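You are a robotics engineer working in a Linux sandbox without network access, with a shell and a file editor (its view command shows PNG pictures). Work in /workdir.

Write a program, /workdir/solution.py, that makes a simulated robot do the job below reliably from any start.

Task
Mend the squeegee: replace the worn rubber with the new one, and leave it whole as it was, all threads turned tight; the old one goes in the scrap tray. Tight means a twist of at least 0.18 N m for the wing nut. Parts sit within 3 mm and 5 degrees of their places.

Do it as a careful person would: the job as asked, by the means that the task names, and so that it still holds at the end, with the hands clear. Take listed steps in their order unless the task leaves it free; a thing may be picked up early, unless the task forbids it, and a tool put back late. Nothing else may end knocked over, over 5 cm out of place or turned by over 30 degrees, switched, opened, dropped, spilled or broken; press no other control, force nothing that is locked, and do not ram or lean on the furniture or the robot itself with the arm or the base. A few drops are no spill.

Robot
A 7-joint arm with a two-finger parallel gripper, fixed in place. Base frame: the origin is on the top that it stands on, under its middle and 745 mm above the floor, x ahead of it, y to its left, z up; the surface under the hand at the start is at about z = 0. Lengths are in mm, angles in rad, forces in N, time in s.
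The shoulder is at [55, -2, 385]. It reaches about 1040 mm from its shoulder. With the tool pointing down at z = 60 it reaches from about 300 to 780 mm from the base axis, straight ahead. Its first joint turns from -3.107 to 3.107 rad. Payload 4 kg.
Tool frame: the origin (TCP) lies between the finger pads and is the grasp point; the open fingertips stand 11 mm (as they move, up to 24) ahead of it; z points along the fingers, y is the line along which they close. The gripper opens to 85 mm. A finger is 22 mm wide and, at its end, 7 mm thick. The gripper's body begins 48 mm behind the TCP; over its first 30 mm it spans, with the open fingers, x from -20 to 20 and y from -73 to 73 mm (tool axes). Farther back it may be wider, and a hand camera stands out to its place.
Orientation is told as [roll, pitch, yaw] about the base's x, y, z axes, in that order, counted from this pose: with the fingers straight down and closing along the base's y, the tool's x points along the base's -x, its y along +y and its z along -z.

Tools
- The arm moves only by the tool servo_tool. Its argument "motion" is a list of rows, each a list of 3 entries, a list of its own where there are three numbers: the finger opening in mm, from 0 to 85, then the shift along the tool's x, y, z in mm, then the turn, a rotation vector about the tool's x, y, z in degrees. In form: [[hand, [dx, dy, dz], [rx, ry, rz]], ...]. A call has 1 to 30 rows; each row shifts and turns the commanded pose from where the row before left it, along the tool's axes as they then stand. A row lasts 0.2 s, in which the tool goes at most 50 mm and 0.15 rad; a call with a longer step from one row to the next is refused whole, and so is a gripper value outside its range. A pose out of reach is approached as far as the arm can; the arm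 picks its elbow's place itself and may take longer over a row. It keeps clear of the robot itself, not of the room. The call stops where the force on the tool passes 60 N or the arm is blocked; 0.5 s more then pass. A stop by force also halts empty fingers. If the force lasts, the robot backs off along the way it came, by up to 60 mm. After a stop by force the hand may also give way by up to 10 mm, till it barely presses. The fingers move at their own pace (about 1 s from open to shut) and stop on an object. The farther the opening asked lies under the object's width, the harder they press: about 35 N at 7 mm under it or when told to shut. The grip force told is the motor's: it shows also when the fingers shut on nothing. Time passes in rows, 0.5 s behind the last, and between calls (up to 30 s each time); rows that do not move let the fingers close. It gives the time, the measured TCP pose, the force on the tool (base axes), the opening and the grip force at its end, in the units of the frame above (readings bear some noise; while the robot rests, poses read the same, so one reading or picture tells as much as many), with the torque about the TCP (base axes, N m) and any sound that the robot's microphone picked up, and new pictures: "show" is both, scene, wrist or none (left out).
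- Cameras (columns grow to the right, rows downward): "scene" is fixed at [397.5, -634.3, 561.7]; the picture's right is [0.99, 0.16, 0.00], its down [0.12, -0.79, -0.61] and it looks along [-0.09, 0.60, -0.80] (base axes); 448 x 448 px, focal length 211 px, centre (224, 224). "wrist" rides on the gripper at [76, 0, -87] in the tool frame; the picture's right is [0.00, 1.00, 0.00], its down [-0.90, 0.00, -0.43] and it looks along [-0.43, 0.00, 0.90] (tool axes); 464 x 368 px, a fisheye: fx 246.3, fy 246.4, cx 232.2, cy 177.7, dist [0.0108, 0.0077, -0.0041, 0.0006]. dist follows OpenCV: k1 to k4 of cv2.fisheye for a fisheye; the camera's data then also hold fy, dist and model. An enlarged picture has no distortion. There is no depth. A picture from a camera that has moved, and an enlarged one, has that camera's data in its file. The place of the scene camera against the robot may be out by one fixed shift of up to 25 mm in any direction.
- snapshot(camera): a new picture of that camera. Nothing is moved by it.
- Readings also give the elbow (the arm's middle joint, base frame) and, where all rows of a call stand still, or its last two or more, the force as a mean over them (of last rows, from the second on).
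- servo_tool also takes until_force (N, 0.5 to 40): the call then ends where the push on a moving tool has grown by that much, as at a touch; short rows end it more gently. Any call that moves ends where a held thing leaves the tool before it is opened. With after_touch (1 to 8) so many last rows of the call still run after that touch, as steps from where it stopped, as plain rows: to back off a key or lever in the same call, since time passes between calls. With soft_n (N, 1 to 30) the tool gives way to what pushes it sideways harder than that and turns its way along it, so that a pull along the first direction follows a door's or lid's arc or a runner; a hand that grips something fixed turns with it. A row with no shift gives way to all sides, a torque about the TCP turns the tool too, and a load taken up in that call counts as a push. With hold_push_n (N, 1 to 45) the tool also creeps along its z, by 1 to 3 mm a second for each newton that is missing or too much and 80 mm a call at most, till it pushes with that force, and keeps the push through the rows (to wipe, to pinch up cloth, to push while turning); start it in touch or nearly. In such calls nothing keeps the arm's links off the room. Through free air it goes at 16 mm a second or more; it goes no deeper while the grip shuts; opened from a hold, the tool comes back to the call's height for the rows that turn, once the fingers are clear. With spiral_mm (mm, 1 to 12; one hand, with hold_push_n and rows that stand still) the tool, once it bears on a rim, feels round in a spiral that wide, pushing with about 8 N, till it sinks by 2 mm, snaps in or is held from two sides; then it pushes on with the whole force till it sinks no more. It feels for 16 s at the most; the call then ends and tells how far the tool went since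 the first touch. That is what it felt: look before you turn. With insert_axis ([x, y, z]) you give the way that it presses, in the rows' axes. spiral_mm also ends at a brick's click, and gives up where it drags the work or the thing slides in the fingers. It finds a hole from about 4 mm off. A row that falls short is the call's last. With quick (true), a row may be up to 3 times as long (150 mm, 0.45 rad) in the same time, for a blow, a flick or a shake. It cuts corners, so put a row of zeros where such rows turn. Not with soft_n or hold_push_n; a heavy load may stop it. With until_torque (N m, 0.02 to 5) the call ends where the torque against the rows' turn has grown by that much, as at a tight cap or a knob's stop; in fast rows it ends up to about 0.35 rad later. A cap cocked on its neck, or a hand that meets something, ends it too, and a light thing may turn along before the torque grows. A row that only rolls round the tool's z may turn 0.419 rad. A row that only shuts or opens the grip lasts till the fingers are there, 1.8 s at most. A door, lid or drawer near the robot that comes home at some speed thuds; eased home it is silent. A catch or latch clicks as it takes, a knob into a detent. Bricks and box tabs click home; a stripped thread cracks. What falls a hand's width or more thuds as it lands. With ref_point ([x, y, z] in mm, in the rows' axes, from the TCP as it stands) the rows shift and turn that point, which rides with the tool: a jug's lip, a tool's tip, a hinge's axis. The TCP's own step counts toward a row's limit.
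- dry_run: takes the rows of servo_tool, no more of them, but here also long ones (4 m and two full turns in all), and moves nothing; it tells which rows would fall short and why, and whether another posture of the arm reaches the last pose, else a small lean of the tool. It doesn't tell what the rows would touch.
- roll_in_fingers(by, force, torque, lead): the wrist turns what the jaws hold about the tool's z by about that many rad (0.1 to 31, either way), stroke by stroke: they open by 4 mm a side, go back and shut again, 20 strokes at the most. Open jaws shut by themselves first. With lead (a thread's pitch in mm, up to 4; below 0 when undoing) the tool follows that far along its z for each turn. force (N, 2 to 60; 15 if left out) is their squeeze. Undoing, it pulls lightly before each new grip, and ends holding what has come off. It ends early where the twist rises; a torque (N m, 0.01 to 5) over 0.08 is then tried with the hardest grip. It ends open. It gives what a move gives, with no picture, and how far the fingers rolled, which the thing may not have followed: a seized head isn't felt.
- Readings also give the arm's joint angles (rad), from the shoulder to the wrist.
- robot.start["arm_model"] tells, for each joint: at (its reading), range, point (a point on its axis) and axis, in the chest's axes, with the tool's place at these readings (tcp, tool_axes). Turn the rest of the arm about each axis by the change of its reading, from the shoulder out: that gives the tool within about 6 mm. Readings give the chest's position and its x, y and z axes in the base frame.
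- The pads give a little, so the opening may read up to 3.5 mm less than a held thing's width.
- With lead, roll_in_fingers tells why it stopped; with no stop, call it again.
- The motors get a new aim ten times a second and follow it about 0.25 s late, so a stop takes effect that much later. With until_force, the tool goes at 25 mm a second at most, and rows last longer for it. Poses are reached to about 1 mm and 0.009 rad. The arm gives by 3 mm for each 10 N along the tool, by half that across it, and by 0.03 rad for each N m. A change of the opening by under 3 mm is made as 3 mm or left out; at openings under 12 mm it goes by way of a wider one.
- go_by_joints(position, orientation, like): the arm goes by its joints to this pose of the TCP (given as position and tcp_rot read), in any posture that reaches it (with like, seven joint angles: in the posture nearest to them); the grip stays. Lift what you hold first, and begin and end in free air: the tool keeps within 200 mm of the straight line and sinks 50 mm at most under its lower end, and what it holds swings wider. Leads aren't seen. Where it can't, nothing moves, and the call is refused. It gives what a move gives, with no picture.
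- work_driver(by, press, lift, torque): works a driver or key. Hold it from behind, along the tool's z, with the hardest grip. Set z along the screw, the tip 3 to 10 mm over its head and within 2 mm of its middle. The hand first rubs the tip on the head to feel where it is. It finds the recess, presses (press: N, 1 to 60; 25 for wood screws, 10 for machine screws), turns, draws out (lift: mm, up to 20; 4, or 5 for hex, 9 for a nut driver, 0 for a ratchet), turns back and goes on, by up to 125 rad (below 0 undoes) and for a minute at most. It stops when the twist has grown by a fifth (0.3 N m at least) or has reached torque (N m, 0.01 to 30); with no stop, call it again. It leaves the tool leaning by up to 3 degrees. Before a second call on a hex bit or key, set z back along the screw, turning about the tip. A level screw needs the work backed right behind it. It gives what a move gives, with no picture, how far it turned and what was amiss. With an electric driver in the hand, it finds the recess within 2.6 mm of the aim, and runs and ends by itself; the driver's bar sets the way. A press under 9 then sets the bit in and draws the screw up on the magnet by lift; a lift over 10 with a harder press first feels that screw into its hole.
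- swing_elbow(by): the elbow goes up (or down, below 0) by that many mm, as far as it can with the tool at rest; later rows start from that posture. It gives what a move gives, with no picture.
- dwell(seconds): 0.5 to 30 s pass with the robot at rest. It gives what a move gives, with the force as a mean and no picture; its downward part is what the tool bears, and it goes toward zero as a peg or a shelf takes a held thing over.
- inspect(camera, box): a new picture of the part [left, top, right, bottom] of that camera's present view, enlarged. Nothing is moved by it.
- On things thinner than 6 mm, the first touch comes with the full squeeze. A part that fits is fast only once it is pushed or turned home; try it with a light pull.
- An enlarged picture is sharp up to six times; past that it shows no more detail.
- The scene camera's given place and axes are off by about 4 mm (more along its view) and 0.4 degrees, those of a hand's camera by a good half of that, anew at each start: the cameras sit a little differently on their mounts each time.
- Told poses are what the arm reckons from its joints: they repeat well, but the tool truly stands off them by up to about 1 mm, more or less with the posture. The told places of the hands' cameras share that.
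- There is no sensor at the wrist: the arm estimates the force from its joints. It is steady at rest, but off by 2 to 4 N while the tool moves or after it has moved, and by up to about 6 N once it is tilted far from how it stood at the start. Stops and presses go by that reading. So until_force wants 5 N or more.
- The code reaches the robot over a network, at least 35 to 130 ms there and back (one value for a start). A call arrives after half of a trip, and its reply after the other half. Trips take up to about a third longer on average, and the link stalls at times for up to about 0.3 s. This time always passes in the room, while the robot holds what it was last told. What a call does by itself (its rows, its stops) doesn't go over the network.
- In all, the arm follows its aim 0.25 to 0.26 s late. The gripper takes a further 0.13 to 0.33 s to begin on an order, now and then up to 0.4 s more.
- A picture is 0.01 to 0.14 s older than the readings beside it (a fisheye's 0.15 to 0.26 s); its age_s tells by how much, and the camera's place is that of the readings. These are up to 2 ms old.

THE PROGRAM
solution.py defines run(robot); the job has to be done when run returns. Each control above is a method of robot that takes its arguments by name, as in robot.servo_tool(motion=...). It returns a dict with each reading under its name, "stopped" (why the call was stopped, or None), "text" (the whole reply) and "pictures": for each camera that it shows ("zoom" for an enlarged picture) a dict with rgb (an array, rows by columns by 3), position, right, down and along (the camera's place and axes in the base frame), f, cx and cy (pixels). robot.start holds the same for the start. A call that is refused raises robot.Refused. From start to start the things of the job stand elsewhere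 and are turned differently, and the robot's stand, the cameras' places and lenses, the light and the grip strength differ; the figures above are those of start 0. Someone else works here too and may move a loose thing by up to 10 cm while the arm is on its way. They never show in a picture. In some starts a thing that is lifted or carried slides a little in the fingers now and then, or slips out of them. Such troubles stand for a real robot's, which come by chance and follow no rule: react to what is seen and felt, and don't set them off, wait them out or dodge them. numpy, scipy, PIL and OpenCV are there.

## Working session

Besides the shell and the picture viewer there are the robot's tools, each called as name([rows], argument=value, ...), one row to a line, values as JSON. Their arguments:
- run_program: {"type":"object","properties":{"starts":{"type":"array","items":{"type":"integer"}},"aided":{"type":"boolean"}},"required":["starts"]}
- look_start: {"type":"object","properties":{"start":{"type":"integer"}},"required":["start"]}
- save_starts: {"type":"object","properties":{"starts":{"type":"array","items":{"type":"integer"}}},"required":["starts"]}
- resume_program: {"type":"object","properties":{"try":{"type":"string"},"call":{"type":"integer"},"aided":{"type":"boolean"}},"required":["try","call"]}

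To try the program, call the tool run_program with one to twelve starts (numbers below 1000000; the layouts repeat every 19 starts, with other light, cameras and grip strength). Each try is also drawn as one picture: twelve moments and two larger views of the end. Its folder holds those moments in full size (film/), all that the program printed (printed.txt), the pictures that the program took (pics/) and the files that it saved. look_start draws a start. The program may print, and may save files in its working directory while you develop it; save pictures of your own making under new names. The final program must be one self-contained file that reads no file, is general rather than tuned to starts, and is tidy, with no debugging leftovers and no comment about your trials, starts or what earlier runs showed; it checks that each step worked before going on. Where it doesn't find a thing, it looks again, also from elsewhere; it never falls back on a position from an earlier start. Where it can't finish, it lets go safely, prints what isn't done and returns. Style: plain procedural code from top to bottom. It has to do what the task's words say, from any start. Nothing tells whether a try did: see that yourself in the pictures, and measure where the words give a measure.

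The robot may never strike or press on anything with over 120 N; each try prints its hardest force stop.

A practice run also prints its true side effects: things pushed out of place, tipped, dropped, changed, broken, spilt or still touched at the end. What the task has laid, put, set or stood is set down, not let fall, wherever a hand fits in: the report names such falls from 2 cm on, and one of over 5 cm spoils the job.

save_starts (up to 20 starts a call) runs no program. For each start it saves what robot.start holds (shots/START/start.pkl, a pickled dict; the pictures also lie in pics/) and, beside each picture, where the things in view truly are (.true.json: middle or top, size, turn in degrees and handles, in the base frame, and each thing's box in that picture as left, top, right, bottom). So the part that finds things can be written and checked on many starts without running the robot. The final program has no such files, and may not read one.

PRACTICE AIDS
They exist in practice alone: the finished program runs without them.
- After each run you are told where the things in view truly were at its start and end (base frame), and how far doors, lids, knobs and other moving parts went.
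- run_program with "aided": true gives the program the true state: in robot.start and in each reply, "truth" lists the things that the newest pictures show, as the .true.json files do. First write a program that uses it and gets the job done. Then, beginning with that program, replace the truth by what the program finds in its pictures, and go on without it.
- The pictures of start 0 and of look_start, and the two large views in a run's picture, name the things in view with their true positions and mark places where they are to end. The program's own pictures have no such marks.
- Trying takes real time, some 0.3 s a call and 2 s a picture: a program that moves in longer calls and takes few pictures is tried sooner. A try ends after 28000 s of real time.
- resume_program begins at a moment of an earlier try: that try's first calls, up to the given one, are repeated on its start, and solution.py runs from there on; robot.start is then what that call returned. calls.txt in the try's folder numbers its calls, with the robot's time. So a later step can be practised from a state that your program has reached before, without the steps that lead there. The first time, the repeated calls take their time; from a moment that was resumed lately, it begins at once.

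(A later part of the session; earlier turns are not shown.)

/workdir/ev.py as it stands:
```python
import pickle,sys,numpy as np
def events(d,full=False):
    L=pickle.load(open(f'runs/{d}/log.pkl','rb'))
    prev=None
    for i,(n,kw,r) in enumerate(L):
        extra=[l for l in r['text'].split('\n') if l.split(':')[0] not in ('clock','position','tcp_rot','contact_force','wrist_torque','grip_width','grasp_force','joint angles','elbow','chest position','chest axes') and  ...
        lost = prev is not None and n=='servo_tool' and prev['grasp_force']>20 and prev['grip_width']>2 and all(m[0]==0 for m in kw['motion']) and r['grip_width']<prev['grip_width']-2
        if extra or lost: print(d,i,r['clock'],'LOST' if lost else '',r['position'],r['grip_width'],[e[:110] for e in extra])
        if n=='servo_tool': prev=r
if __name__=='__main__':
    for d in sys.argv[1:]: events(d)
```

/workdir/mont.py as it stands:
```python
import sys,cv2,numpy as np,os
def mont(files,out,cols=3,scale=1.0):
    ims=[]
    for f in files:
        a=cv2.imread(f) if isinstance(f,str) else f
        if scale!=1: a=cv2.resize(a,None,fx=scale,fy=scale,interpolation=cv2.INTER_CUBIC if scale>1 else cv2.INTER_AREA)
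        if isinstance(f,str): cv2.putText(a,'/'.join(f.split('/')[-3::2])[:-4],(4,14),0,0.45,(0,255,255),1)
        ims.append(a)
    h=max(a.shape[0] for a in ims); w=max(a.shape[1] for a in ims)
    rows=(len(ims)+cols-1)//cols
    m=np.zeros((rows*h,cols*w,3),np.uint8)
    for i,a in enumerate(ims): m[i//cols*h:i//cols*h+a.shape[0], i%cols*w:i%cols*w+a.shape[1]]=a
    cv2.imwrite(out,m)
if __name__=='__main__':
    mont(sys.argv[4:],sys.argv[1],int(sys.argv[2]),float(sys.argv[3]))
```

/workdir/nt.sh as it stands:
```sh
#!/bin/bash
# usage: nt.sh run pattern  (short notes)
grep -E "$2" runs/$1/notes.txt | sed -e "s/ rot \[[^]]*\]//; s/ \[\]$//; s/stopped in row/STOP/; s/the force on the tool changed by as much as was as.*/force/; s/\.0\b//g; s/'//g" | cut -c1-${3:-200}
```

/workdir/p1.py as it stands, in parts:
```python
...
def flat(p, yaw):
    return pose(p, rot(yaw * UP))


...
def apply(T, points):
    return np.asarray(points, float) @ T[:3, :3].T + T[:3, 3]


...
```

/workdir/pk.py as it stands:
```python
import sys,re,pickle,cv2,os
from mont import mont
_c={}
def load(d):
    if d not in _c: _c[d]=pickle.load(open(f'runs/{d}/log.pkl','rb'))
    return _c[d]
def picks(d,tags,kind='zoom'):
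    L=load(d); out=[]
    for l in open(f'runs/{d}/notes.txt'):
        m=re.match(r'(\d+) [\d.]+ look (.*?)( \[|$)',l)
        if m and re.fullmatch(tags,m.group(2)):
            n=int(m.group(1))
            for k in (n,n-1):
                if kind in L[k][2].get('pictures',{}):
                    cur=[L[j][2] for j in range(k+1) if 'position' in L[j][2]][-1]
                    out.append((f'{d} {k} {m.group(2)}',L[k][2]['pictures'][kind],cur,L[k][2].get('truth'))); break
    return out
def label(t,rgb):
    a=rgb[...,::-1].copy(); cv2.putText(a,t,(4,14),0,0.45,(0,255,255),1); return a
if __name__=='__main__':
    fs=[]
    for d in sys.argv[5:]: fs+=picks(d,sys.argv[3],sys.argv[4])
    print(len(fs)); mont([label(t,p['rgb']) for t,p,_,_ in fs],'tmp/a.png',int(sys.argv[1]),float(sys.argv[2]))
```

```bash
cd /workdir; for r in 0 1 6 9 13 14; do echo == $r; ./nt.sh 007_start$r '^[0-9]+ [0-9.]+ (probe|spiral|landed|above|down|lifted|\[)' 170; done; ./nt.sh 007_start6 'stroke|calib p' 140; python3 ev.py 007_start{0,1,6,9,13,14} | cut -c1-330
```

```text
== 0
22 31.7 above p [434.4, -235.6, 88.5] F [-2.1, 1.7, -0.8] T [-0.25, -0.2, 0.05] w 42 g 0.1 j7 0.45 
23 32.5 down p [435, -234.7, 81.3] F [-1.1, 1, -0.1] T [-0.14, -0.12, 0.06] w 42 g 0.1 j7 0.45 
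40 132.9 lifted p [435.4, -234.5, 97.8] F [-2, 2, -1] T [-0.26, -0.21, -0.04] w 3.6 g 31.2 j7 1.16 
44 137.2 probe 0 0 [ 0.5 -0.5 -6.7] [ 0.6 -0.2 -0.6] p [435.2, -234.4, 87.6] F [-0.7, 3.3, 0.3] T [-0.5, -0.11, -0.02] w 3.6 g 30.6 j7 1.15 STOP 11: force
49 142.3 probe 1 0 [ 1.3 -0.5 -6.5] [ 0.9 -0.1 -0.7] p [435.4, -234.2, 87.7] F [-0.4, 1.8, -0.1] T [-0.24, 0.06, 0.06] w 3.6 g 30.5 j7 1.15 STOP 10: force
54 147.6 probe 2 0 [ 1.5 -0.2 -6.2] [ 1.9 -0.  -0.9] p [436, -233.4, 87.9] F [-1.4, 0.9, -0.6] T [-0.09, -0.11, 0.06] w 3.6 g 31 j7 1.15 STOP 11: force
59 152.5 probe 3 0 [ 2.6  0.1 -7.2] [ 2.8  0.6 -0.8] p [437, -233, 87.8] F [-1.7, 2.6, 0.6] T [-0.59, -0.18, 0.21] w 3.6 g 31.1 j7 1.15 STOP 9: force
64 157.6 probe -2 0 [-2.1  1.1 -7. ] [-2.6 -0.  -1.2] p [433.6, -237.2, 88.2] F [-1.6, 2.6, -0.8] T [-0.49, -0.12, 0.01] w 3.6 g 30.6 j7 1.16 STOP 11: force
69 162.6 probe 0 1 [-0.6  0.2 -7. ] [ 0.1  1.7 -1.2] p [436.5, -235.8, 88.2] F [-0.7, 3.1, -0.7] T [-0.49, -0.04, 0.12] w 3.6 g 30.9 j7 1.15 STOP 11: force
74 167.4 probe 0 2 [-0.5  1.7 -6.8] [-0.3  2.2 -1.3] p [436.7, -236.4, 88.3] F [-1.6, 1.9, -0.8] T [-0.31, -0.18, 0.08] w 3.6 g 31.3 j7 1.16 STOP 10: force
79 172.7 probe 0 0 [-0.2 -0.2 -7.1] [ 0.5 -0.4 -0.6] p [434.9, -234.4, 87.6] F [-2.6, 3, -0.1] T [-0.37, -0.36, 0.01] w 3.6 g 31.1 j7 1.15 STOP 12: force
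84 182.5 spiral [ 2.  1. -1.] p [436.9, -233.8, 88] F [-2.8, 0.8, 1.6] T [-0.15, -0.26, 0.03] w 3.6 g 31.1 j7 1.17 STOP 3: it sank and bears again, or is held from two si
84 182.5 [clock: 182.5, position: [436.9, -233.8, 88]] [chest axes: [[1, 0, 0], [0, 1, 0], [0, 0, 1]], STOP 3: it sank and bears again, or is held from two sides; the com
91 190.8 landed [422, -385, 6] [62, -150, 6] -156 98
== 1
14 17.9 above p [535.6, 215.5, 89.9] F [-1.9, -1, -0.5] T [0.25, -0.4, -0.08] w 42 g 0.2 j7 -0.23 
15 18.7 down p [534.9, 214.8, 80] F [0, -1.5, 1.1] T [0.06, -0.07, -0.05] w 42 g 0.1 j7 -0.22 
32 128.5 lifted p [534.4, 214.5, 96.8] F [-2.8, -2.8, -1.9] T [0.31, -0.38, -0.1] w 3.6 g 28.3 j7 1.22 
36 133.2 probe 0 0 [ 0.2  0.3 -6.9] [-0.4 -0.7  0.1] p [534.5, 214.3, 86.9] F [-0.1, -2.4, 2] T [0.37, -0.3, -0.06] w 3.6 g 28.1 j7 1.21 STOP 11: force
41 139.4 probe 1 0 [ 1.2 -0.5 -6. ] [ 4.3  0.6 -2.5] p [533.8, 219.2, 89.5] F [0.5, -1.5, -0.5] T [0.22, 0.05, -0.05] w 3.6 g 27.2 j7 1.22 STOP 8: force
46 144.9 probe 2 0 [ 1.1  0.5 -6.6] [ 3.5 -0.2 -0.4] p [533.4, 218.1, 87.4] F [-0.7, 0.2, 0.6] T [-0.06, 0.26, -0.08] w 3.6 g 27.8 j7 1.2 STOP 11: force
51 151.3 probe 3 0 [ 2.8  0.5 -7.3] [ 3.4 -0.1 -0.2] p [533.5, 218.1, 87.2] F [0.9, -0.6, 1.1] T [0.13, 0.06, -0.02] w 3.6 g 27.3 j7 1.2 STOP 12: force
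56 157.1 probe -2 0 [-2.   0.3 -6.9] [-2.1  0.3 -0.9] p [536.2, 213.2, 87.9] F [-0.5, -1.6, -0.9] T [0.26, -0.24, 0.04] w 3.6 g 28.2 j7 1.22 STOP 11: force
61 162.9 probe 0 1 [ 1.2  0.9 -6.4] [-0.2  1.8 -0.6] p [536.7, 215.5, 87.6] F [0.5, -1.4, 1.3] T [0.18, -0.03, -0.1] w 3.6 g 27.8 j7 1.22 STOP 11: force
66 168.5 probe 0 2 [ 0.2  2.  -6.5] [-0.4  2.6 -0.9] p [537.5, 215.7, 87.9] F [0.6, -1.1, -0.4] T [0.25, -0.08, 0.03] w 3.6 g 27.5 j7 1.2 STOP 11: force
71 173.9 probe 0 0 [ 0.3  0.  -7.8] [-0.  -0.2 -0.8] p [534.8, 214.9, 87.8] F [0.3, -0.9, 0.6] T [0.1, -0.14, 0.04] w 3.6 g 27.2 j7 1.21 STOP 11: force
76 194.7 spiral [ 4.2  0.  -0.1] p [533.3, 218.8, 87.1] F [0.1, -2.9, 4.5] T [0.21, -0.1, 0.05] w 3.6 g 27.9 j7 1.19 
76 194.7 [clock: 194.7, position: [533.3, 218.8, 87.1]] [chest position: [-0.1, -0, 384.6], chest axes: [[1, 0, 0.0001], [0, 1, 0], [-0.0001, 0, 1]]]
83 204.8 landed [525, 83, 9] [65, -132, 9] -173 0
95 223.2 landed [520, 86, 9] [60, -129, 9] -141 0
107 240.7 landed [520, 86, 9] [60, -129, 9] -99 0
119 266.2 landed [537, 94, 9] [77, -121, 9] 119 0
== 6
14 18 above p [534.8, 215.5, 89] F [-0.2, 0.2, -0.5] T [0, 0.07, 0.09] w 42 g 0 j7 0.4 
15 18.8 down p [535.2, 214.9, 80.7] F [-0.9, -1.5, -0.3] T [0.09, -0.06, -0.06] w 42 g 0.2 j7 0.4 
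32 128.6 lifted p [535, 215.1, 97.7] F [0.1, -0.3, -1.6] T [-0.11, -0.02, -0.09] w 3.6 g 23.1 j7 1.35 
36 133.2 probe 0 0 [ 0.3  0.3 -7.6] [-0.3  0.2  0. ] p [535.3, 214.8, 87] F [-0.3, -1, 1.7] T [0.18, 0.04, -0.04] w 3.6 g 23.3 j7 1.35 STOP 11: force
41 139 probe 1 0 [ 1.   0.5 -6.7] [0.5 0.4 0. ] p [535.2, 215.6, 87] F [0.1, -1.2, 0.4] T [0.14, 0.02, -0.02] w 3.6 g 22.5 j7 1.34 STOP 11: force
46 144.7 probe 2 0 [ 1.4 -0.1 -6.7] [ 0.9 -0.1  0.1] p [534.5, 215.8, 86.9] F [0.2, -1.5, 0] T [-0.09, -0.04, -0.02] w 3.6 g 22.7 j7 1.34 STOP 11: force
51 150.6 probe 3 0 [ 3.   0.2 -7.2] [ 1.4 -0.  -0.1] p [534.4, 216.3, 87.1] F [0.1, -1.4, 3.7] T [-0.14, -0.09, -0.07] w 3.6 g 22.8 j7 1.34 STOP 12: force
56 156 probe -2 0 [-1.9 -0.2 -6.5] [-2.   0.8 -0.7] p [536.6, 213.5, 87.7] F [-0.4, -1, 1.1] T [0.07, -0.13, 0.02] w 3.6 g 23.1 j7 1.34 STOP 11: force
61 161.2 probe 0 1 [-0.   1.  -7.2] [ 0.6  0.1 -0.7] p [534.8, 215.6, 87.7] F [-0.9, -0.1, 2.2] T [0.15, 0.09, -0.01] w 3.6 g 23.4 j7 1.34 STOP 11: force
66 166.4 probe 0 2 [-0.   2.5 -7.3] [ 0.8  0.9 -1.9] p [535.5, 216.1, 88.9] F [-2.4, -0.8, 2.6] T [0.04, 0.09, 0.02] w 3.6 g 22.6 j7 1.34 STOP 10: force
71 171.4 probe 0 0 [ 0.5 -0.2 -6.1] [ 0.   0.2 -1.9] p [535.2, 215.1, 88.9] F [-0.2, 0.4, 1.9] T [0.08, -0.01, 0.02] w 3.6 g 23 j7 1.34 STOP 9: force
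76 191.5 spiral [ 2.3 -0.3 -1.5] p [533.8, 217, 88.5] F [0.8, -2.3, 6.6] T [0.07, 0, -0.06] w 3.6 g 23.2 j7 1.31 
76 191.5 [clock: 191.5, position: [533.8, 217, 88.5]] [chest position: [-0.1, 0.1, 384.7], chest axes: [[1, 0, 0.0001], [0, 1, 0], [-0.0001, 0, 1]]]
83 201.3 landed [519, 85, 9] [59, -130, 9] 180 0
95 219.7 landed [531, 50, 6] [71, -165, 6] 133 98
== 9
15 26.4 above p [485.1, -185, 88.8] F [-2.1, 0.4, 0.7] T [-0.16, -0.3, -0.02] w 42.4 g 0 j7 0.82 
16 27.1 down p [484.9, -185, 82.1] F [-1.9, 0.6, -0.1] T [-0.13, -0.24, 0.09] w 42.4 g 0.1 j7 0.83 
33 130.7 lifted p [485.1, -184.5, 98] F [-2.3, -0.3, -0.6] T [0, -0.23, -0.09] w 3.6 g 27.1 j7 1.31 
37 135 probe 0 0 [ 0.3 -0.  -7.6] [ 0.6  0.3 -0.5] p [485.5, -184.6, 87.5] F [-1.6, -0.7, 1.1] T [-0.08, -0.19, 0.07] w 3.6 g 27.1 j7 1.3 STOP 11: force
42 140.3 probe 1 0 [ 0.7 -1.1 -7.1] [ 0.9  0.1 -0.6] p [485.4, -184.2, 87.6] F [-0.2, -0.8, 1.2] T [-0.02, 0.1, -0.04] w 3.6 g 27.1 j7 1.3 STOP 11: force
47 145.3 probe 2 0 [ 1.9 -0.4 -6.9] [ 1.4  0.  -0.6] p [485.6, -183.7, 87.6] F [-2.1, -0.3, 1.9] T [-0.03, -0.15, -0.04] w 3.6 g 27.2 j7 1.3 STOP 10: force
52 149.6 probe 3 0 [ 2.6 -0.3 -7.5] [ 2.9  0.3 -1.9] p [486.4, -182.5, 88.9] F [-2.4, 0.5, 0.4] T [0.03, -0.23, -0.13] w 3.6 g 26.3 j7 1.28 STOP 7: force
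57 154.4 probe -2 0 [-1.7 -0.2 -6.9] [-1.9  0.3 -1.6] p [484.5, -186.9, 88.6] F [-2, 1.2, 1.8] T [-0.12, -0.28, -0.01] w 3.6 g 27.7 j7 1.3 STOP 10: force
62 159.5 probe 0 1 [ 0.4  0.1 -7.3] [-0.1  1.3 -1.3] p [486.2, -185.6, 88.3] F [-1.7, 0.9, 0.4] T [-0.18, -0.2, 0.09] w 3.6 g 27.2 j7 1.3 STOP 11: force
67 164.4 probe 0 2 [ 0.3  1.5 -6.4] [ 0.1  2.3 -1.3] p [487.2, -185.8, 88.3] F [-1.8, 0.6, 1.1] T [-0.02, -0.22, 0.04] w 3.6 g 26.8 j7 1.29 STOP 10: force
72 168.9 probe 0 0 [-0.2  0.2 -6.8] [ 1.3 -0.3 -0.5] p [485.2, -183.7, 87.5] F [-2.5, 0.5, 1.3] T [-0.2, -0.4, -0.06] w 3.6 g 27.2 j7 1.29 STOP 8: force
77 178.5 spiral [3.1 0.4 0. ] p [486.6, -182.3, 87] F [-1.9, -0.7, 0.7] T [0.01, -0.12, -0.16] w 3.6 g 27 j7 1.28 STOP 3: it sank and bears again, or is held from two sid
77 178.5 [clock: 178.5, position: [486.6, -182.3, 87]] [chest axes: [[1, 0, 0], [0, 1, 0], [0, 0, 1]], STOP 3: it sank and bears again, or is held from two sides; the com
== 13
14 21.7 above p [534.9, -235.3, 89.6] F [0.3, 1.5, -0.6] T [-0.26, 0.04, -0.07] w 42.2 g 0.1 j7 0.7 
15 22.5 down p [535.2, -234.9, 80.5] F [-1.3, -0.1, 0.8] T [-0.15, -0.23, 0.06] w 42.2 g 0 j7 0.71 
32 132.7 lifted p [535.2, -234.5, 97.7] F [1.2, 0.6, -1.6] T [-0.13, 0.18, -0.01] w 3.5 g 31.5 j7 1.27 
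36 137.3 probe 0 0 [ 0.5  0.6 -6.8] [-0.9 -0.   0.3] p [534.6, -235.8, 86.7] F [0.8, 0.4, 0.1] T [-0.23, 0.12, 0.2] w 3.5 g 31.7 j7 1.27 STOP 11: force
41 142.4 probe 1 0 [ 0.4 -0.2 -7.9] [-0.3 -0.3  0.1] p [534.6, -235.1, 86.9] F [-1.3, -1.7, -1.5] T [-0.01, 0.02, 0.07] w 3.5 g 31.8 j7 1.26 STOP 9: force
46 148.1 probe 2 0 [ 1.4  0.1 -7.1] [0.2 0.2 0.3] p [535.3, -234.9, 86.7] F [-2, -1.4, 0.2] T [-0.08, 0.04, 0.15] w 3.5 g 31.9 j7 1.26 STOP 12: force
51 153.7 probe 3 0 [ 2.9 -0.2 -6.8] [ 3.3  0.4 -0.4] p [536.8, -232.2, 87.4] F [-1.3, -0.4, -0.3] T [0.09, -0.1, -0.01] w 3.5 g 31.9 j7 1.26 STOP 11: force
56 159 probe -2 0 [-2.2 -0.2 -6.3] [-1.3 -0.4  0.2] p [534.1, -236, 86.8] F [-0.4, 1, -0.3] T [-0.06, -0.19, 0.15] w 3.5 g 31.5 j7 1.27 STOP 11: force
61 164.6 probe 0 1 [-0.7  0.8 -7.4] [-0.7  0.8 -0.2] p [535.4, -236, 87.2] F [-0.7, -1.1, 0.3] T [0.11, 0.05, 0] w 3.5 g 32.1 j7 1.27 STOP 12: force
66 170.1 probe 0 2 [-0.4  2.4 -7.7] [-0.2  1.  -0.2] p [535.8, -235.6, 87.2] F [-1.9, 1.8, -0.6] T [-0.12, 0.1, 0.1] w 3.5 g 31.6 j7 1.27 STOP 12: force
71 175.5 probe 0 0 [-0.5 -0.1 -6.8] [-0.2  0.4 -0.3] p [535.3, -235.4, 87.3] F [0.8, -0.9, 0.2] T [0.07, 0.1, 0.2] w 3.5 g 31.7 j7 1.26 STOP 11: force
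76 195.5 spiral [ 0.1 -0.6  0.1] p [534.5, -234.6, 86.9] F [-1.1, -0.3, 4.6] T [-0.22, -0.2, -0.02] w 3.5 g 32.1 j7 1.26 
76 195.5 [clock: 195.5, position: [534.5, -234.6, 86.9]] [chest position: [0, 0.1, 384.7], chest axes: [[1, 0, 0.0001], [0, 1, 0], [-0.0001, 0, 1]]]
83 204.3 landed [513, -393, 6] [53, -158, 6] -153 98
== 14
14 21.6 above p [484.4, -234.9, 88.8] F [0.2, -0.7, 0.2] T [0.19, -0.02, -0.03] w 42.4 g 0 j7 0.82 
15 22.3 down p [485.3, -234.9, 81] F [-0.4, 0.2, 0.1] T [0.13, -0.06, 0.01] w 42.4 g 0 j7 0.82 
32 126.7 lifted p [485.1, -234.8, 97.7] F [1.3, 0.3, 0.3] T [0.12, 0.19, 0.02] w 3.6 g 30 j7 1.36 
36 131.5 probe 0 0 [-0.4 -0.3 -7.6] [-0.3  0.3 -0.4] p [485.1, -235.4, 87.4] F [1.3, -1, 1.4] T [0.25, 0.26, 0.1] w 3.6 g 29.9 j7 1.37 STOP 12: force
41 137 probe 1 0 [ 1.4 -0.4 -7.2] [ 0.4 -0.  -0.7] p [485.2, -234.6, 87.7] F [0.6, 0.3, 0.7] T [-0.19, 0.21, 0.08] w 3.6 g 29.5 j7 1.36 STOP 12: force
46 142.1 probe 2 0 [ 2.2  0.5 -6.5] [ 1.6  0.  -0.8] p [485.8, -233.6, 87.8] F [0, -0.4, 1.9] T [0.04, 0.07, 0.07] w 3.6 g 30.2 j7 1.36 STOP 10: force
51 146.9 probe 3 0 [ 3.3 -0.4 -6.8] [ 1.9 -0.3 -1. ] p [485.7, -233.2, 88] F [-0.6, -0.9, 1.8] T [0.06, -0.2, 0.23] w 3.6 g 29.9 j7 1.36 STOP 8: force
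56 152.1 probe -2 0 [-1.8  0.2 -7.2] [-1.6  0.8 -1.7] p [484.9, -236.8, 88.7] F [0.6, -0.7, 0.8] T [0.27, 0.24, 0.07] w 3.6 g 30.3 j7 1.37 STOP 11: force
61 157.1 probe 0 1 [ 0.1  1.  -6.2] [ 1.   0.2 -1.6] p [485.7, -234.2, 88.6] F [0.3, 0.3, 0.8] T [0.32, 0.03, 0.19] w 3.6 g 30 j7 1.36 STOP 10: force
66 162.3 probe 0 2 [ 0.3  1.9 -7. ] [ 1.3  0.9 -1.5] p [486.4, -234.3, 88.5] F [-1.5, 2.2, 0] T [0.15, 0.16, 0.01] w 3.6 g 30.5 j7 1.35 STOP 11: force
71 167.3 probe 0 0 [-0.7 -0.7 -6.6] [ 0.3 -0.2 -1.8] p [485, -234.6, 88.8] F [0.1, -0.1, 0.7] T [0.11, -0.13, 0.09] w 3.6 g 30.2 j7 1.36 STOP 10: force
76 180.9 spiral [ 1.9  0.7 -1.5] p [486.5, -233.7, 88.5] F [0.4, 0.5, 1] T [0.22, 0.09, -0.08] w 3.6 g 30.3 j7 1.35 STOP 3: it sank and bears again, or is held from two s
76 180.9 [clock: 180.9, position: [486.5, -233.7, 88.5]] [chest axes: [[1, 0, 0], [0, 1, 0], [0, 0, 1]], STOP 3: it sank and bears again, or is held from two sides; the c
83 189.2 landed [469, -364, 9] [59, -129, 9] 179 0
95 211.1 landed [472, -363, 9] [62, -128, 9] -140 0
4 7.9 calib p [459.2, 214.9, 120.1] F [-0.4, -0.5, 1.9] T [-0.01, -0.01, -0.05] w 85.2 g 0.1 j7 2.63 
6 9.7 calib p [460.1, 214.7, 120.7] F [-0.6, -1.1, 0.1] T [0.08, -0.06, -0.03] w 85.2 g 0.1 j7 1.55 
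8 11.6 calib p [459.6, 215.5, 120.7] F [0.6, -1.2, 0.1] T [0.16, 0.09, 0.06] w 85.2 g 0 j7 0.57 
10 13.8 calib p [459.7, 214.8, 120.3] F [0, -0.1, -0.1] T [-0.05, 0.05, -0.04] w 85.2 g 0.1 j7 -0.83 
18 30.5 stroke p [535.4, 215.1, 81.5] F [-1.6, -0.6, 1.1] T [0.06, -0.16, -0.11] w 3.6 g 22.5 j7 1.49 
19 38.4 stroke p [535.2, 214.9, 82.5] F [-1.3, -1.5, -0.3] T [0.21, -0.14, -0.01] w 3.6 g 22.9 j7 1.4 
20 47.1 stroke p [535.5, 214.9, 82] F [0.5, 1.2, 0.7] T [-0.21, 0.09, 0.02] w 3.6 g 22.5 j7 1.35 
21 55.6 stroke p [534.9, 215.3, 84] F [-0.8, -1.6, 1.9] T [0.14, 0.01, -0.09] w 3.6 g 22.7 j7 1.35 
22 64.2 stroke p [535.1, 215.2, 83] F [0, -0.6, -0.7] T [0.03, -0.03, -0.12] w 3.6 g 23.1 j7 1.34 
23 73.1 stroke p [534.9, 215.3, 84.8] F [-1, -1, 2.7] T [0.03, 0.05, -0.01] w 3.6 g 23.5 j7 1.33 
24 80.9 stroke p [535.3, 215.4, 84.4] F [0.6, -0.3, 0.8] T [-0.06, 0.16, -0.03] w 3.6 g 23.6 j7 1.35 
25 88.8 stroke p [534.7, 215.4, 85] F [0.1, -1.7, 0.5] T [0.19, 0.06, -0.1] w 3.6 g 23.1 j7 1.33 
26 96.4 stroke p [535.2, 215, 85.6] F [-2.2, -0.6, 1] T [-0.04, -0.25, -0.01] w 3.6 g 23.3 j7 1.34 
27 104.2 stroke p [535.4, 214.9, 85.9] F [-1.4, -0.7, 0.3] T [0.03, -0.17, -0.04] w 3.6 g 23.5 j7 1.36 
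28 112 stroke p [535.5, 215.3, 86.1] F [-0.1, -0.4, -0.3] T [-0.06, 0.05, -0.03] w 3.6 g 23.2 j7 1.35 
29 120 stroke p [535, 215.3, 87.3] F [-0.3, 0, -0.3] T [0.04, 0.01, 0.06] w 3.6 g 22.5 j7 1.33 
30 127.7 stroke p [535.1, 215.4, 87.6] F [0.1, -1.2, 0.9] T [0.12, 0.05, -0.08] w 3.6 g 22.8 j7 1.35 
007_start0 84 182.5  [436.9, -233.8, 88.0] 3.6 ['the tool went since the first touch: [1.1, -0.7, -0.1]', 'stopped in row 3: it sank and bears again, or is held from two sides; the commanded pose is now the measured o']
007_start1 76 194.7  [533.3, 218.8, 87.1] 3.6 ['the tool went since the first touch: [-0.4, 1.2, -0.3]']
007_start6 76 191.5  [533.8, 217.0, 88.5] 3.6 ['the tool went since the first touch: [-0.4, 0.5, -0.4]']
007_start9 77 178.5  [486.6, -182.3, 87.0] 3.6 ['the tool went since the first touch: [1.0, 0.2, -0.2]', 'stopped in row 3: it sank and bears again, or is held from two sides; the commanded pose is now the measured o']
007_start13 76 195.5  [534.5, -234.6, 86.9] 3.5 ['the tool went since the first touch: [-2.2, -2.2, -1.0]']
007_start14 76 180.9  [486.5, -233.7, 88.5] 3.6 ['the tool went since the first touch: [-1.4, -1.0, -1.0]', 'stopped in row 3: it sank and bears again, or is held from two sides; the commanded pose is now the measured o']
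```

```bash
cd /workdir && python3 pk.py 4 1.0 'side|nut|nut free' zoom 007_start0 && cp tmp/a.png tmp/b.png && python3 pk.py 6 0.65 'dropped|dropped near' zoom 007_start0 007_start6 007_start9 007_start13 007_start14; tail -3 runs/007_start9/notes.txt | cut -c1-200; tail -3 runs/007_start14/notes.txt | cut -c1-200
```

```text
8
20
79 179.4 look nut probed [('wing nut', [335.0, -185.0, 54.0], 0.0, 0), ('wing nut', [410.0, -185.0, 54.0], 0.0, 0), ('wing nut', [487.0, -184.0, 70.0], -113.0, 2)]
81 182.1 look nut held [('wing nut', [335.0, -185.0, 54.0], 0.0, 0), ('wing nut', [410.0, -185.0, 54.0], 0.0, 0), ('wing nut', [467.0, -317.0, 65.0], 180.0, 2)]
84 187.1 look dropped []
102 221.7 nut grip p [471.2, -362.3, 35.3] rot [0.003, 0.0, -2.436] F [0.0, 0.2, 0.5] T [0.0, 0.1, 0.0] w 3.6 g 29.9 j7 1.22  []
104 226.9 look nut held [('wing nut', [335.0, -235.0, 54.0], 0.0, 0), ('wing nut', [410.0, -235.0, 54.0], 0.0, 0), ('wing nut', [470.0, -366.0, 66.0], 80.0, 0)]
107 229.9 look dropped []
```

View /workdir/tmp/b.png

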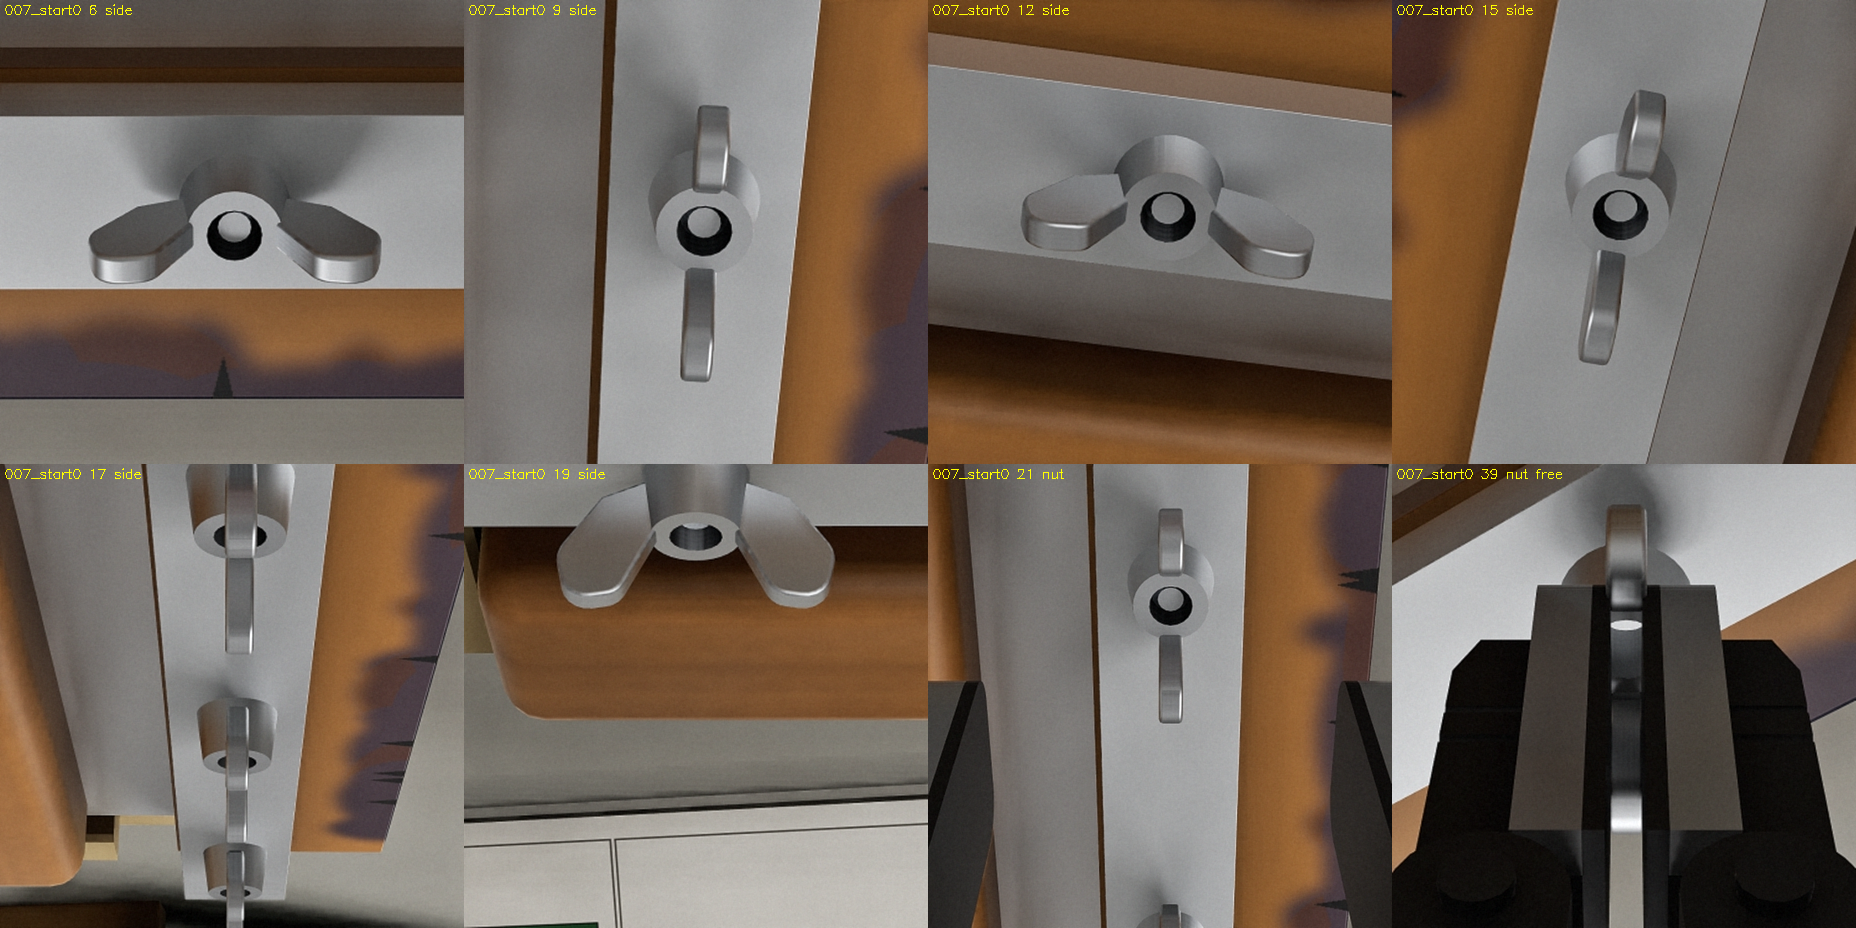

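View /workdir/tmp/a.png

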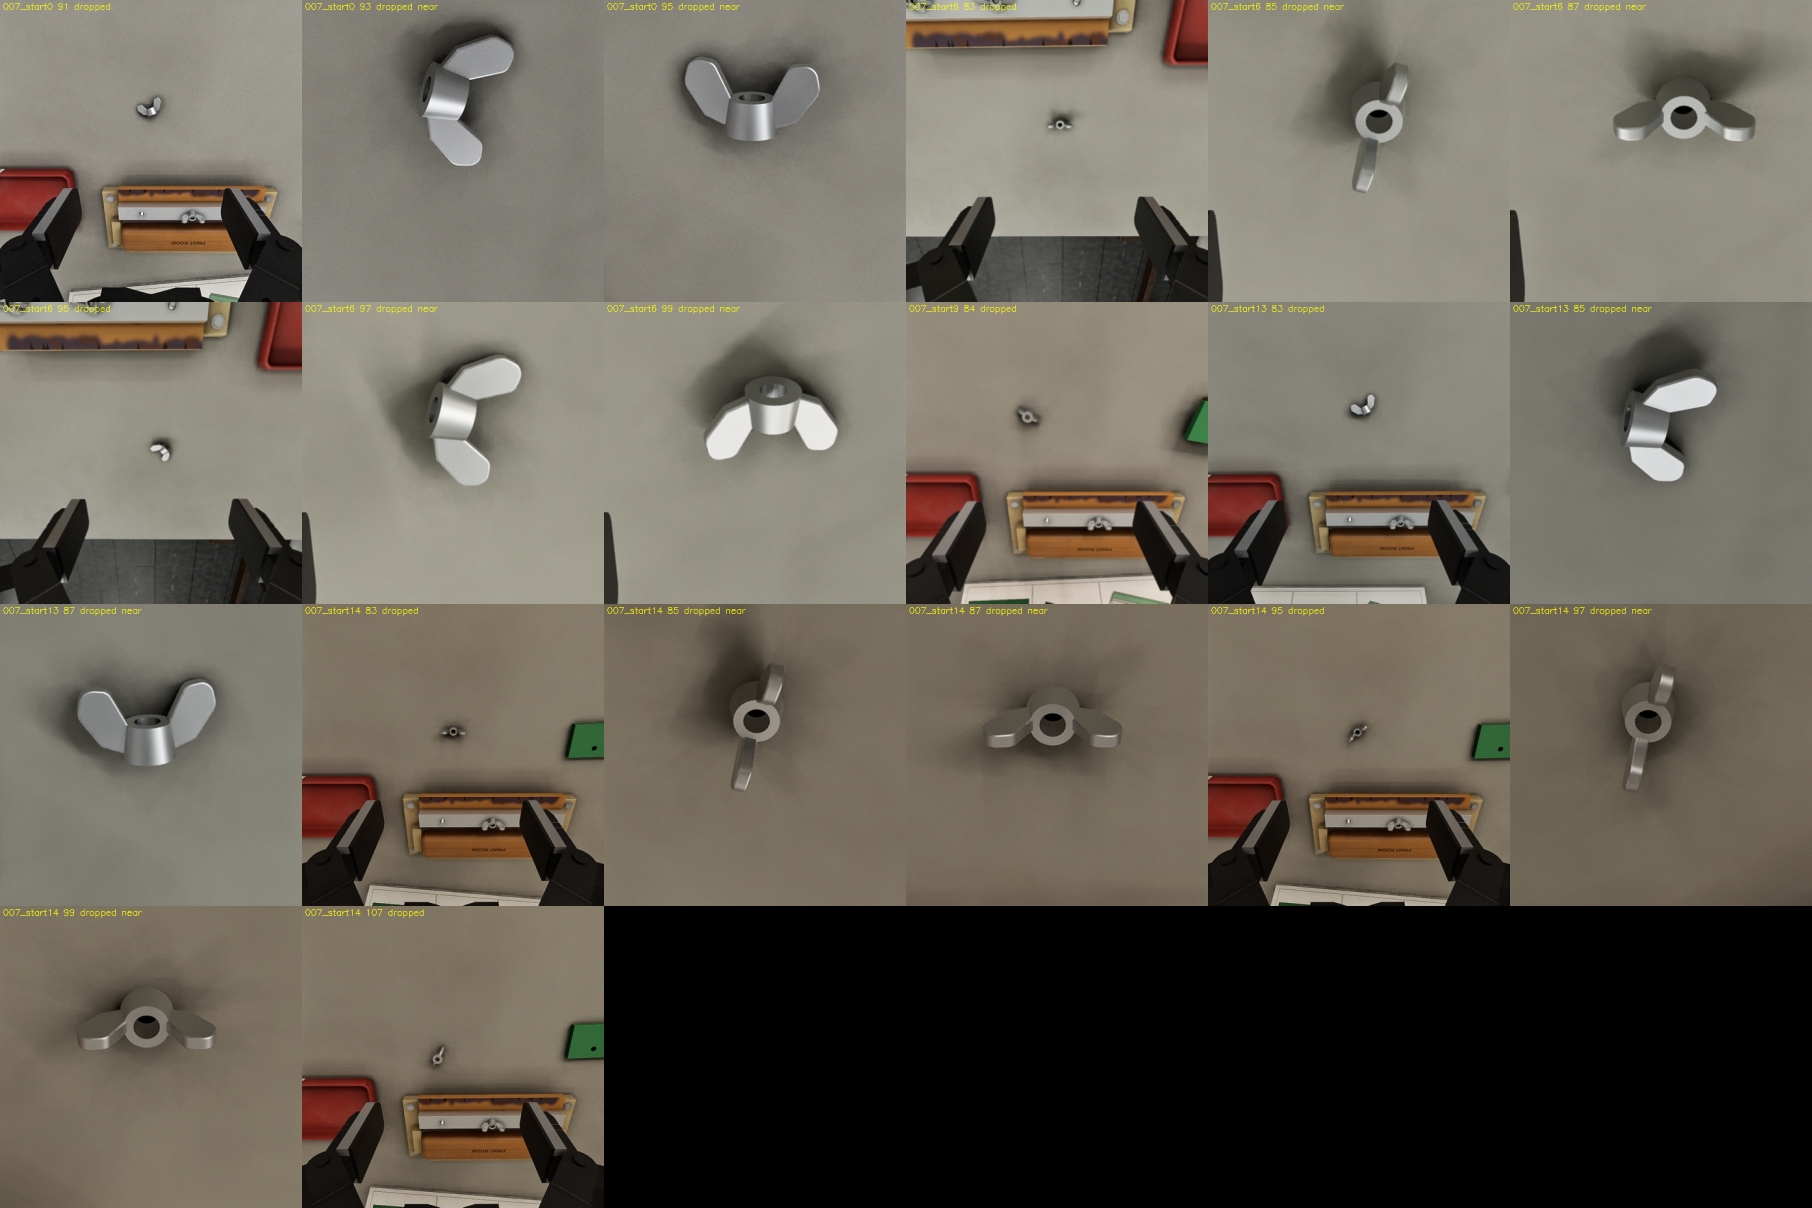

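```bash
cd /workdir && python3 - <<'E'
import pickle,json,numpy as np,math,glob
from p1 import *
from pk import *
for i in range(19):
    s=pickle.load(open(f'shots/{i}/start.pkl','rb'))
    th={}
    for c in ('scene','wrist'):
        for x in json.load(open(f'shots/{i}/pics/000_{c}.true.json'))['things']: th[x['name']]=x
    for f in glob.glob(f'runs/00[5-7]_start{i}/log.pkl'):
        if 'leaflet' in th: break
        for n,k,r in pickle.load(open(f,'rb')):
            for x in r.get('truth',[]):
                if x['name']=='leaflet': th['leaflet']=x
    b=th['clamp bar']; F=flat([*b['centre'][:2],0],math.radians(b['yaw'])); Fi=np.linalg.inv(F)
    g=lambda n: (np.round(apply(Fi,th[n]['centre'])).astype(int).tolist()+[round((th[n]['yaw']-b['yaw']+180)%360-180)]) if n in th else None
    print(i,b['centre'][:2],b['yaw'],'base',np.round(apply(Fi,[0,0,0]))[:2],'new',g('new rubber'),'rest',g('wooden rest'),'leaf',g('leaflet'),s['pictures']['scene'].get('model'),round(s['pictures']['scene']['f']),round(s['pictures']['wrist']['f']))
for t,p,c,_ in picks('007_start0','overview|calib|side')[:3]:
    print({k:(v.shape if k=='rgb' else v) for k,v in p.items()})
print({k:(v.shape if k=='rgb' else v) for k,v in s['pictures']['wrist'].items()})
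E
```

```text
0 [360.0, -235.0] 0.0 base [-360.  235.] new [-312, -50, 14, -118] rest [-361, 43, 8, 7] leaf [20, 317, 133, 8] None 211 246
1 [460.0, 215.0] 0.0 base [-460. -215.] new [-281, 91, 21, 1] rest None leaf [83, 244, 133, -2] None 177 246
2 [360.0, 215.0] 0.0 base [-360. -215.] new [-160, 86, 14, 91] rest None leaf [121, 270, 133, 6] None 207 246
3 [460.0, -135.0] 0.0 base [-460.  135.] new [-142, -246, 5, -173] rest [-154, -130, 8, -31] leaf [-81, 321, 133, -3] None 167 246
4 [460.0, 215.0] 0.0 base [-460. -215.] new [-245, 21, 14, 80] rest [-370, -33, 8, -6] leaf [-9, 344, 133, 2] None 228 246
5 [460.0, 215.0] 0.0 base [-460. -215.] new [-166, 62, 14, -81] rest [-320, -21, 8, 0] leaf [86, 313, 133, 5] None 170 246
6 [460.0, 215.0] 0.0 base [-460. -215.] new [-355, 28, 21, 4] rest [-355, 28, 8, 4] leaf [-43, 228, 133, 7] None 188 246
7 [460.0, -235.0] 0.0 base [-460.  235.] new [-217, -116, 5, 165] rest None leaf [-6, 304, 133, -13] None 175 246
8 [490.0, 235.0] 180.0 base [490. 235.] new [-338, -24, 21, 20] rest None leaf [-48, 334, 133, 4] None 214 246
9 [410.0, -185.0] 0.0 base [-410.  185.] new [-223, -124, 21, -10] rest None leaf [37, 286, 133, 4] None 205 246
10 [460.0, 215.0] 0.0 base [-460. -215.] new [-308, 53, 16, 163] rest [-328, 104, 8, -20] leaf [102, 290, 133, 4] None 207 246
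11 [285.0, 360.0] 90.0 base [-360.  285.] new [-153, -101, 5, -14] rest None leaf [95, 292, 133, -20] None 181 246
12 [460.0, -185.0] 0.0 base [-460.  185.] new [-263, -112, 5, -164] rest [-320, -21, 8, 0] leaf None None 232 246
13 [460.0, -235.0] 0.0 base [-460.  235.] new [-318, -62, 21, 2] rest None leaf [133, 316, 133, 0] None 184 246
14 [410.0, -235.0] 0.0 base [-410.  235.] new [-222, -118, 5, 2] rest [-320, -21, 8, 0] leaf [38, 329, 133, -7] None 192 246
15 [460.0, -185.0] 0.0 base [-460.  185.] new [-220, -121, 5, 175] rest [-320, -21, 8, 0] leaf None None 168 246
16 [490.0, 235.0] -180.0 base [490. 235.] new [-317, -42, 21, 7] rest None leaf None None 230 246
17 [460.0, -185.0] 0.0 base [-460.  185.] new [-314, -82, 5, -20] rest [-303, -7, 8, -9] leaf None None 213 246
18 [456.0, 124.0] 45.0 base [-410.  235.] new [-426, -96, 7, -178] rest None leaf None None 168 246
{'position': array([ 361.1, -310.4,  407.1]), 'right': array([-1.    , -0.001 ,  0.0011]), 'down': array([-5.000e-04,  9.034e-01,  4.288e-01]), 'along': array([-0.0014,  0.4288, -0.9034]), 'f': 170.8, 'cx': 232.2, 'cy': 273.9, 'age_s': 0.162, 'rgb': (464, 464, 3)}
{'position': array([ 360.1, -157.9,  207.4]), 'right': array([1.0e+00, 3.0e-04, 5.7e-03]), 'down': array([-0.0022, -0.904 ,  0.4275]), 'along': array([ 0.0052, -0.4275, -0.904 ]), 'f': 316.0, 'cx': 232.2, 'cy': 216.5, 'age_s': 0.188, 'rgb': (464, 464, 3)}
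{'position': array([ 360. , -158. ,  207.4]), 'right': array([1.    , 0.    , 0.0057]), 'down': array([-0.0024, -0.9039,  0.4277]), 'along': array([ 0.0051, -0.4277, -0.9039]), 'f': 1440.1, 'cx': 232.9, 'cy': 223.9, 'age_s': 0.181, 'rgb': (464, 464, 3)}
{'position': array([515.3, -19.3, 369.7]), 'right': array([ 3.e-04,  1.e+00, -1.e-03]), 'down': array([9.019e-01, 1.000e-04, 4.320e-01]), 'along': array([ 0.432 , -0.001 , -0.9019]), 'f': 246.3, 'cx': 232.2, 'cy': 177.7, 'fy': 246.4, 'dist': array([ 0.0108,  0.0077, -0.0041,  0.0006]), 'model': 'fisheye', 'age_s': 0.234, 'rgb': (368, 464, 3)}
```

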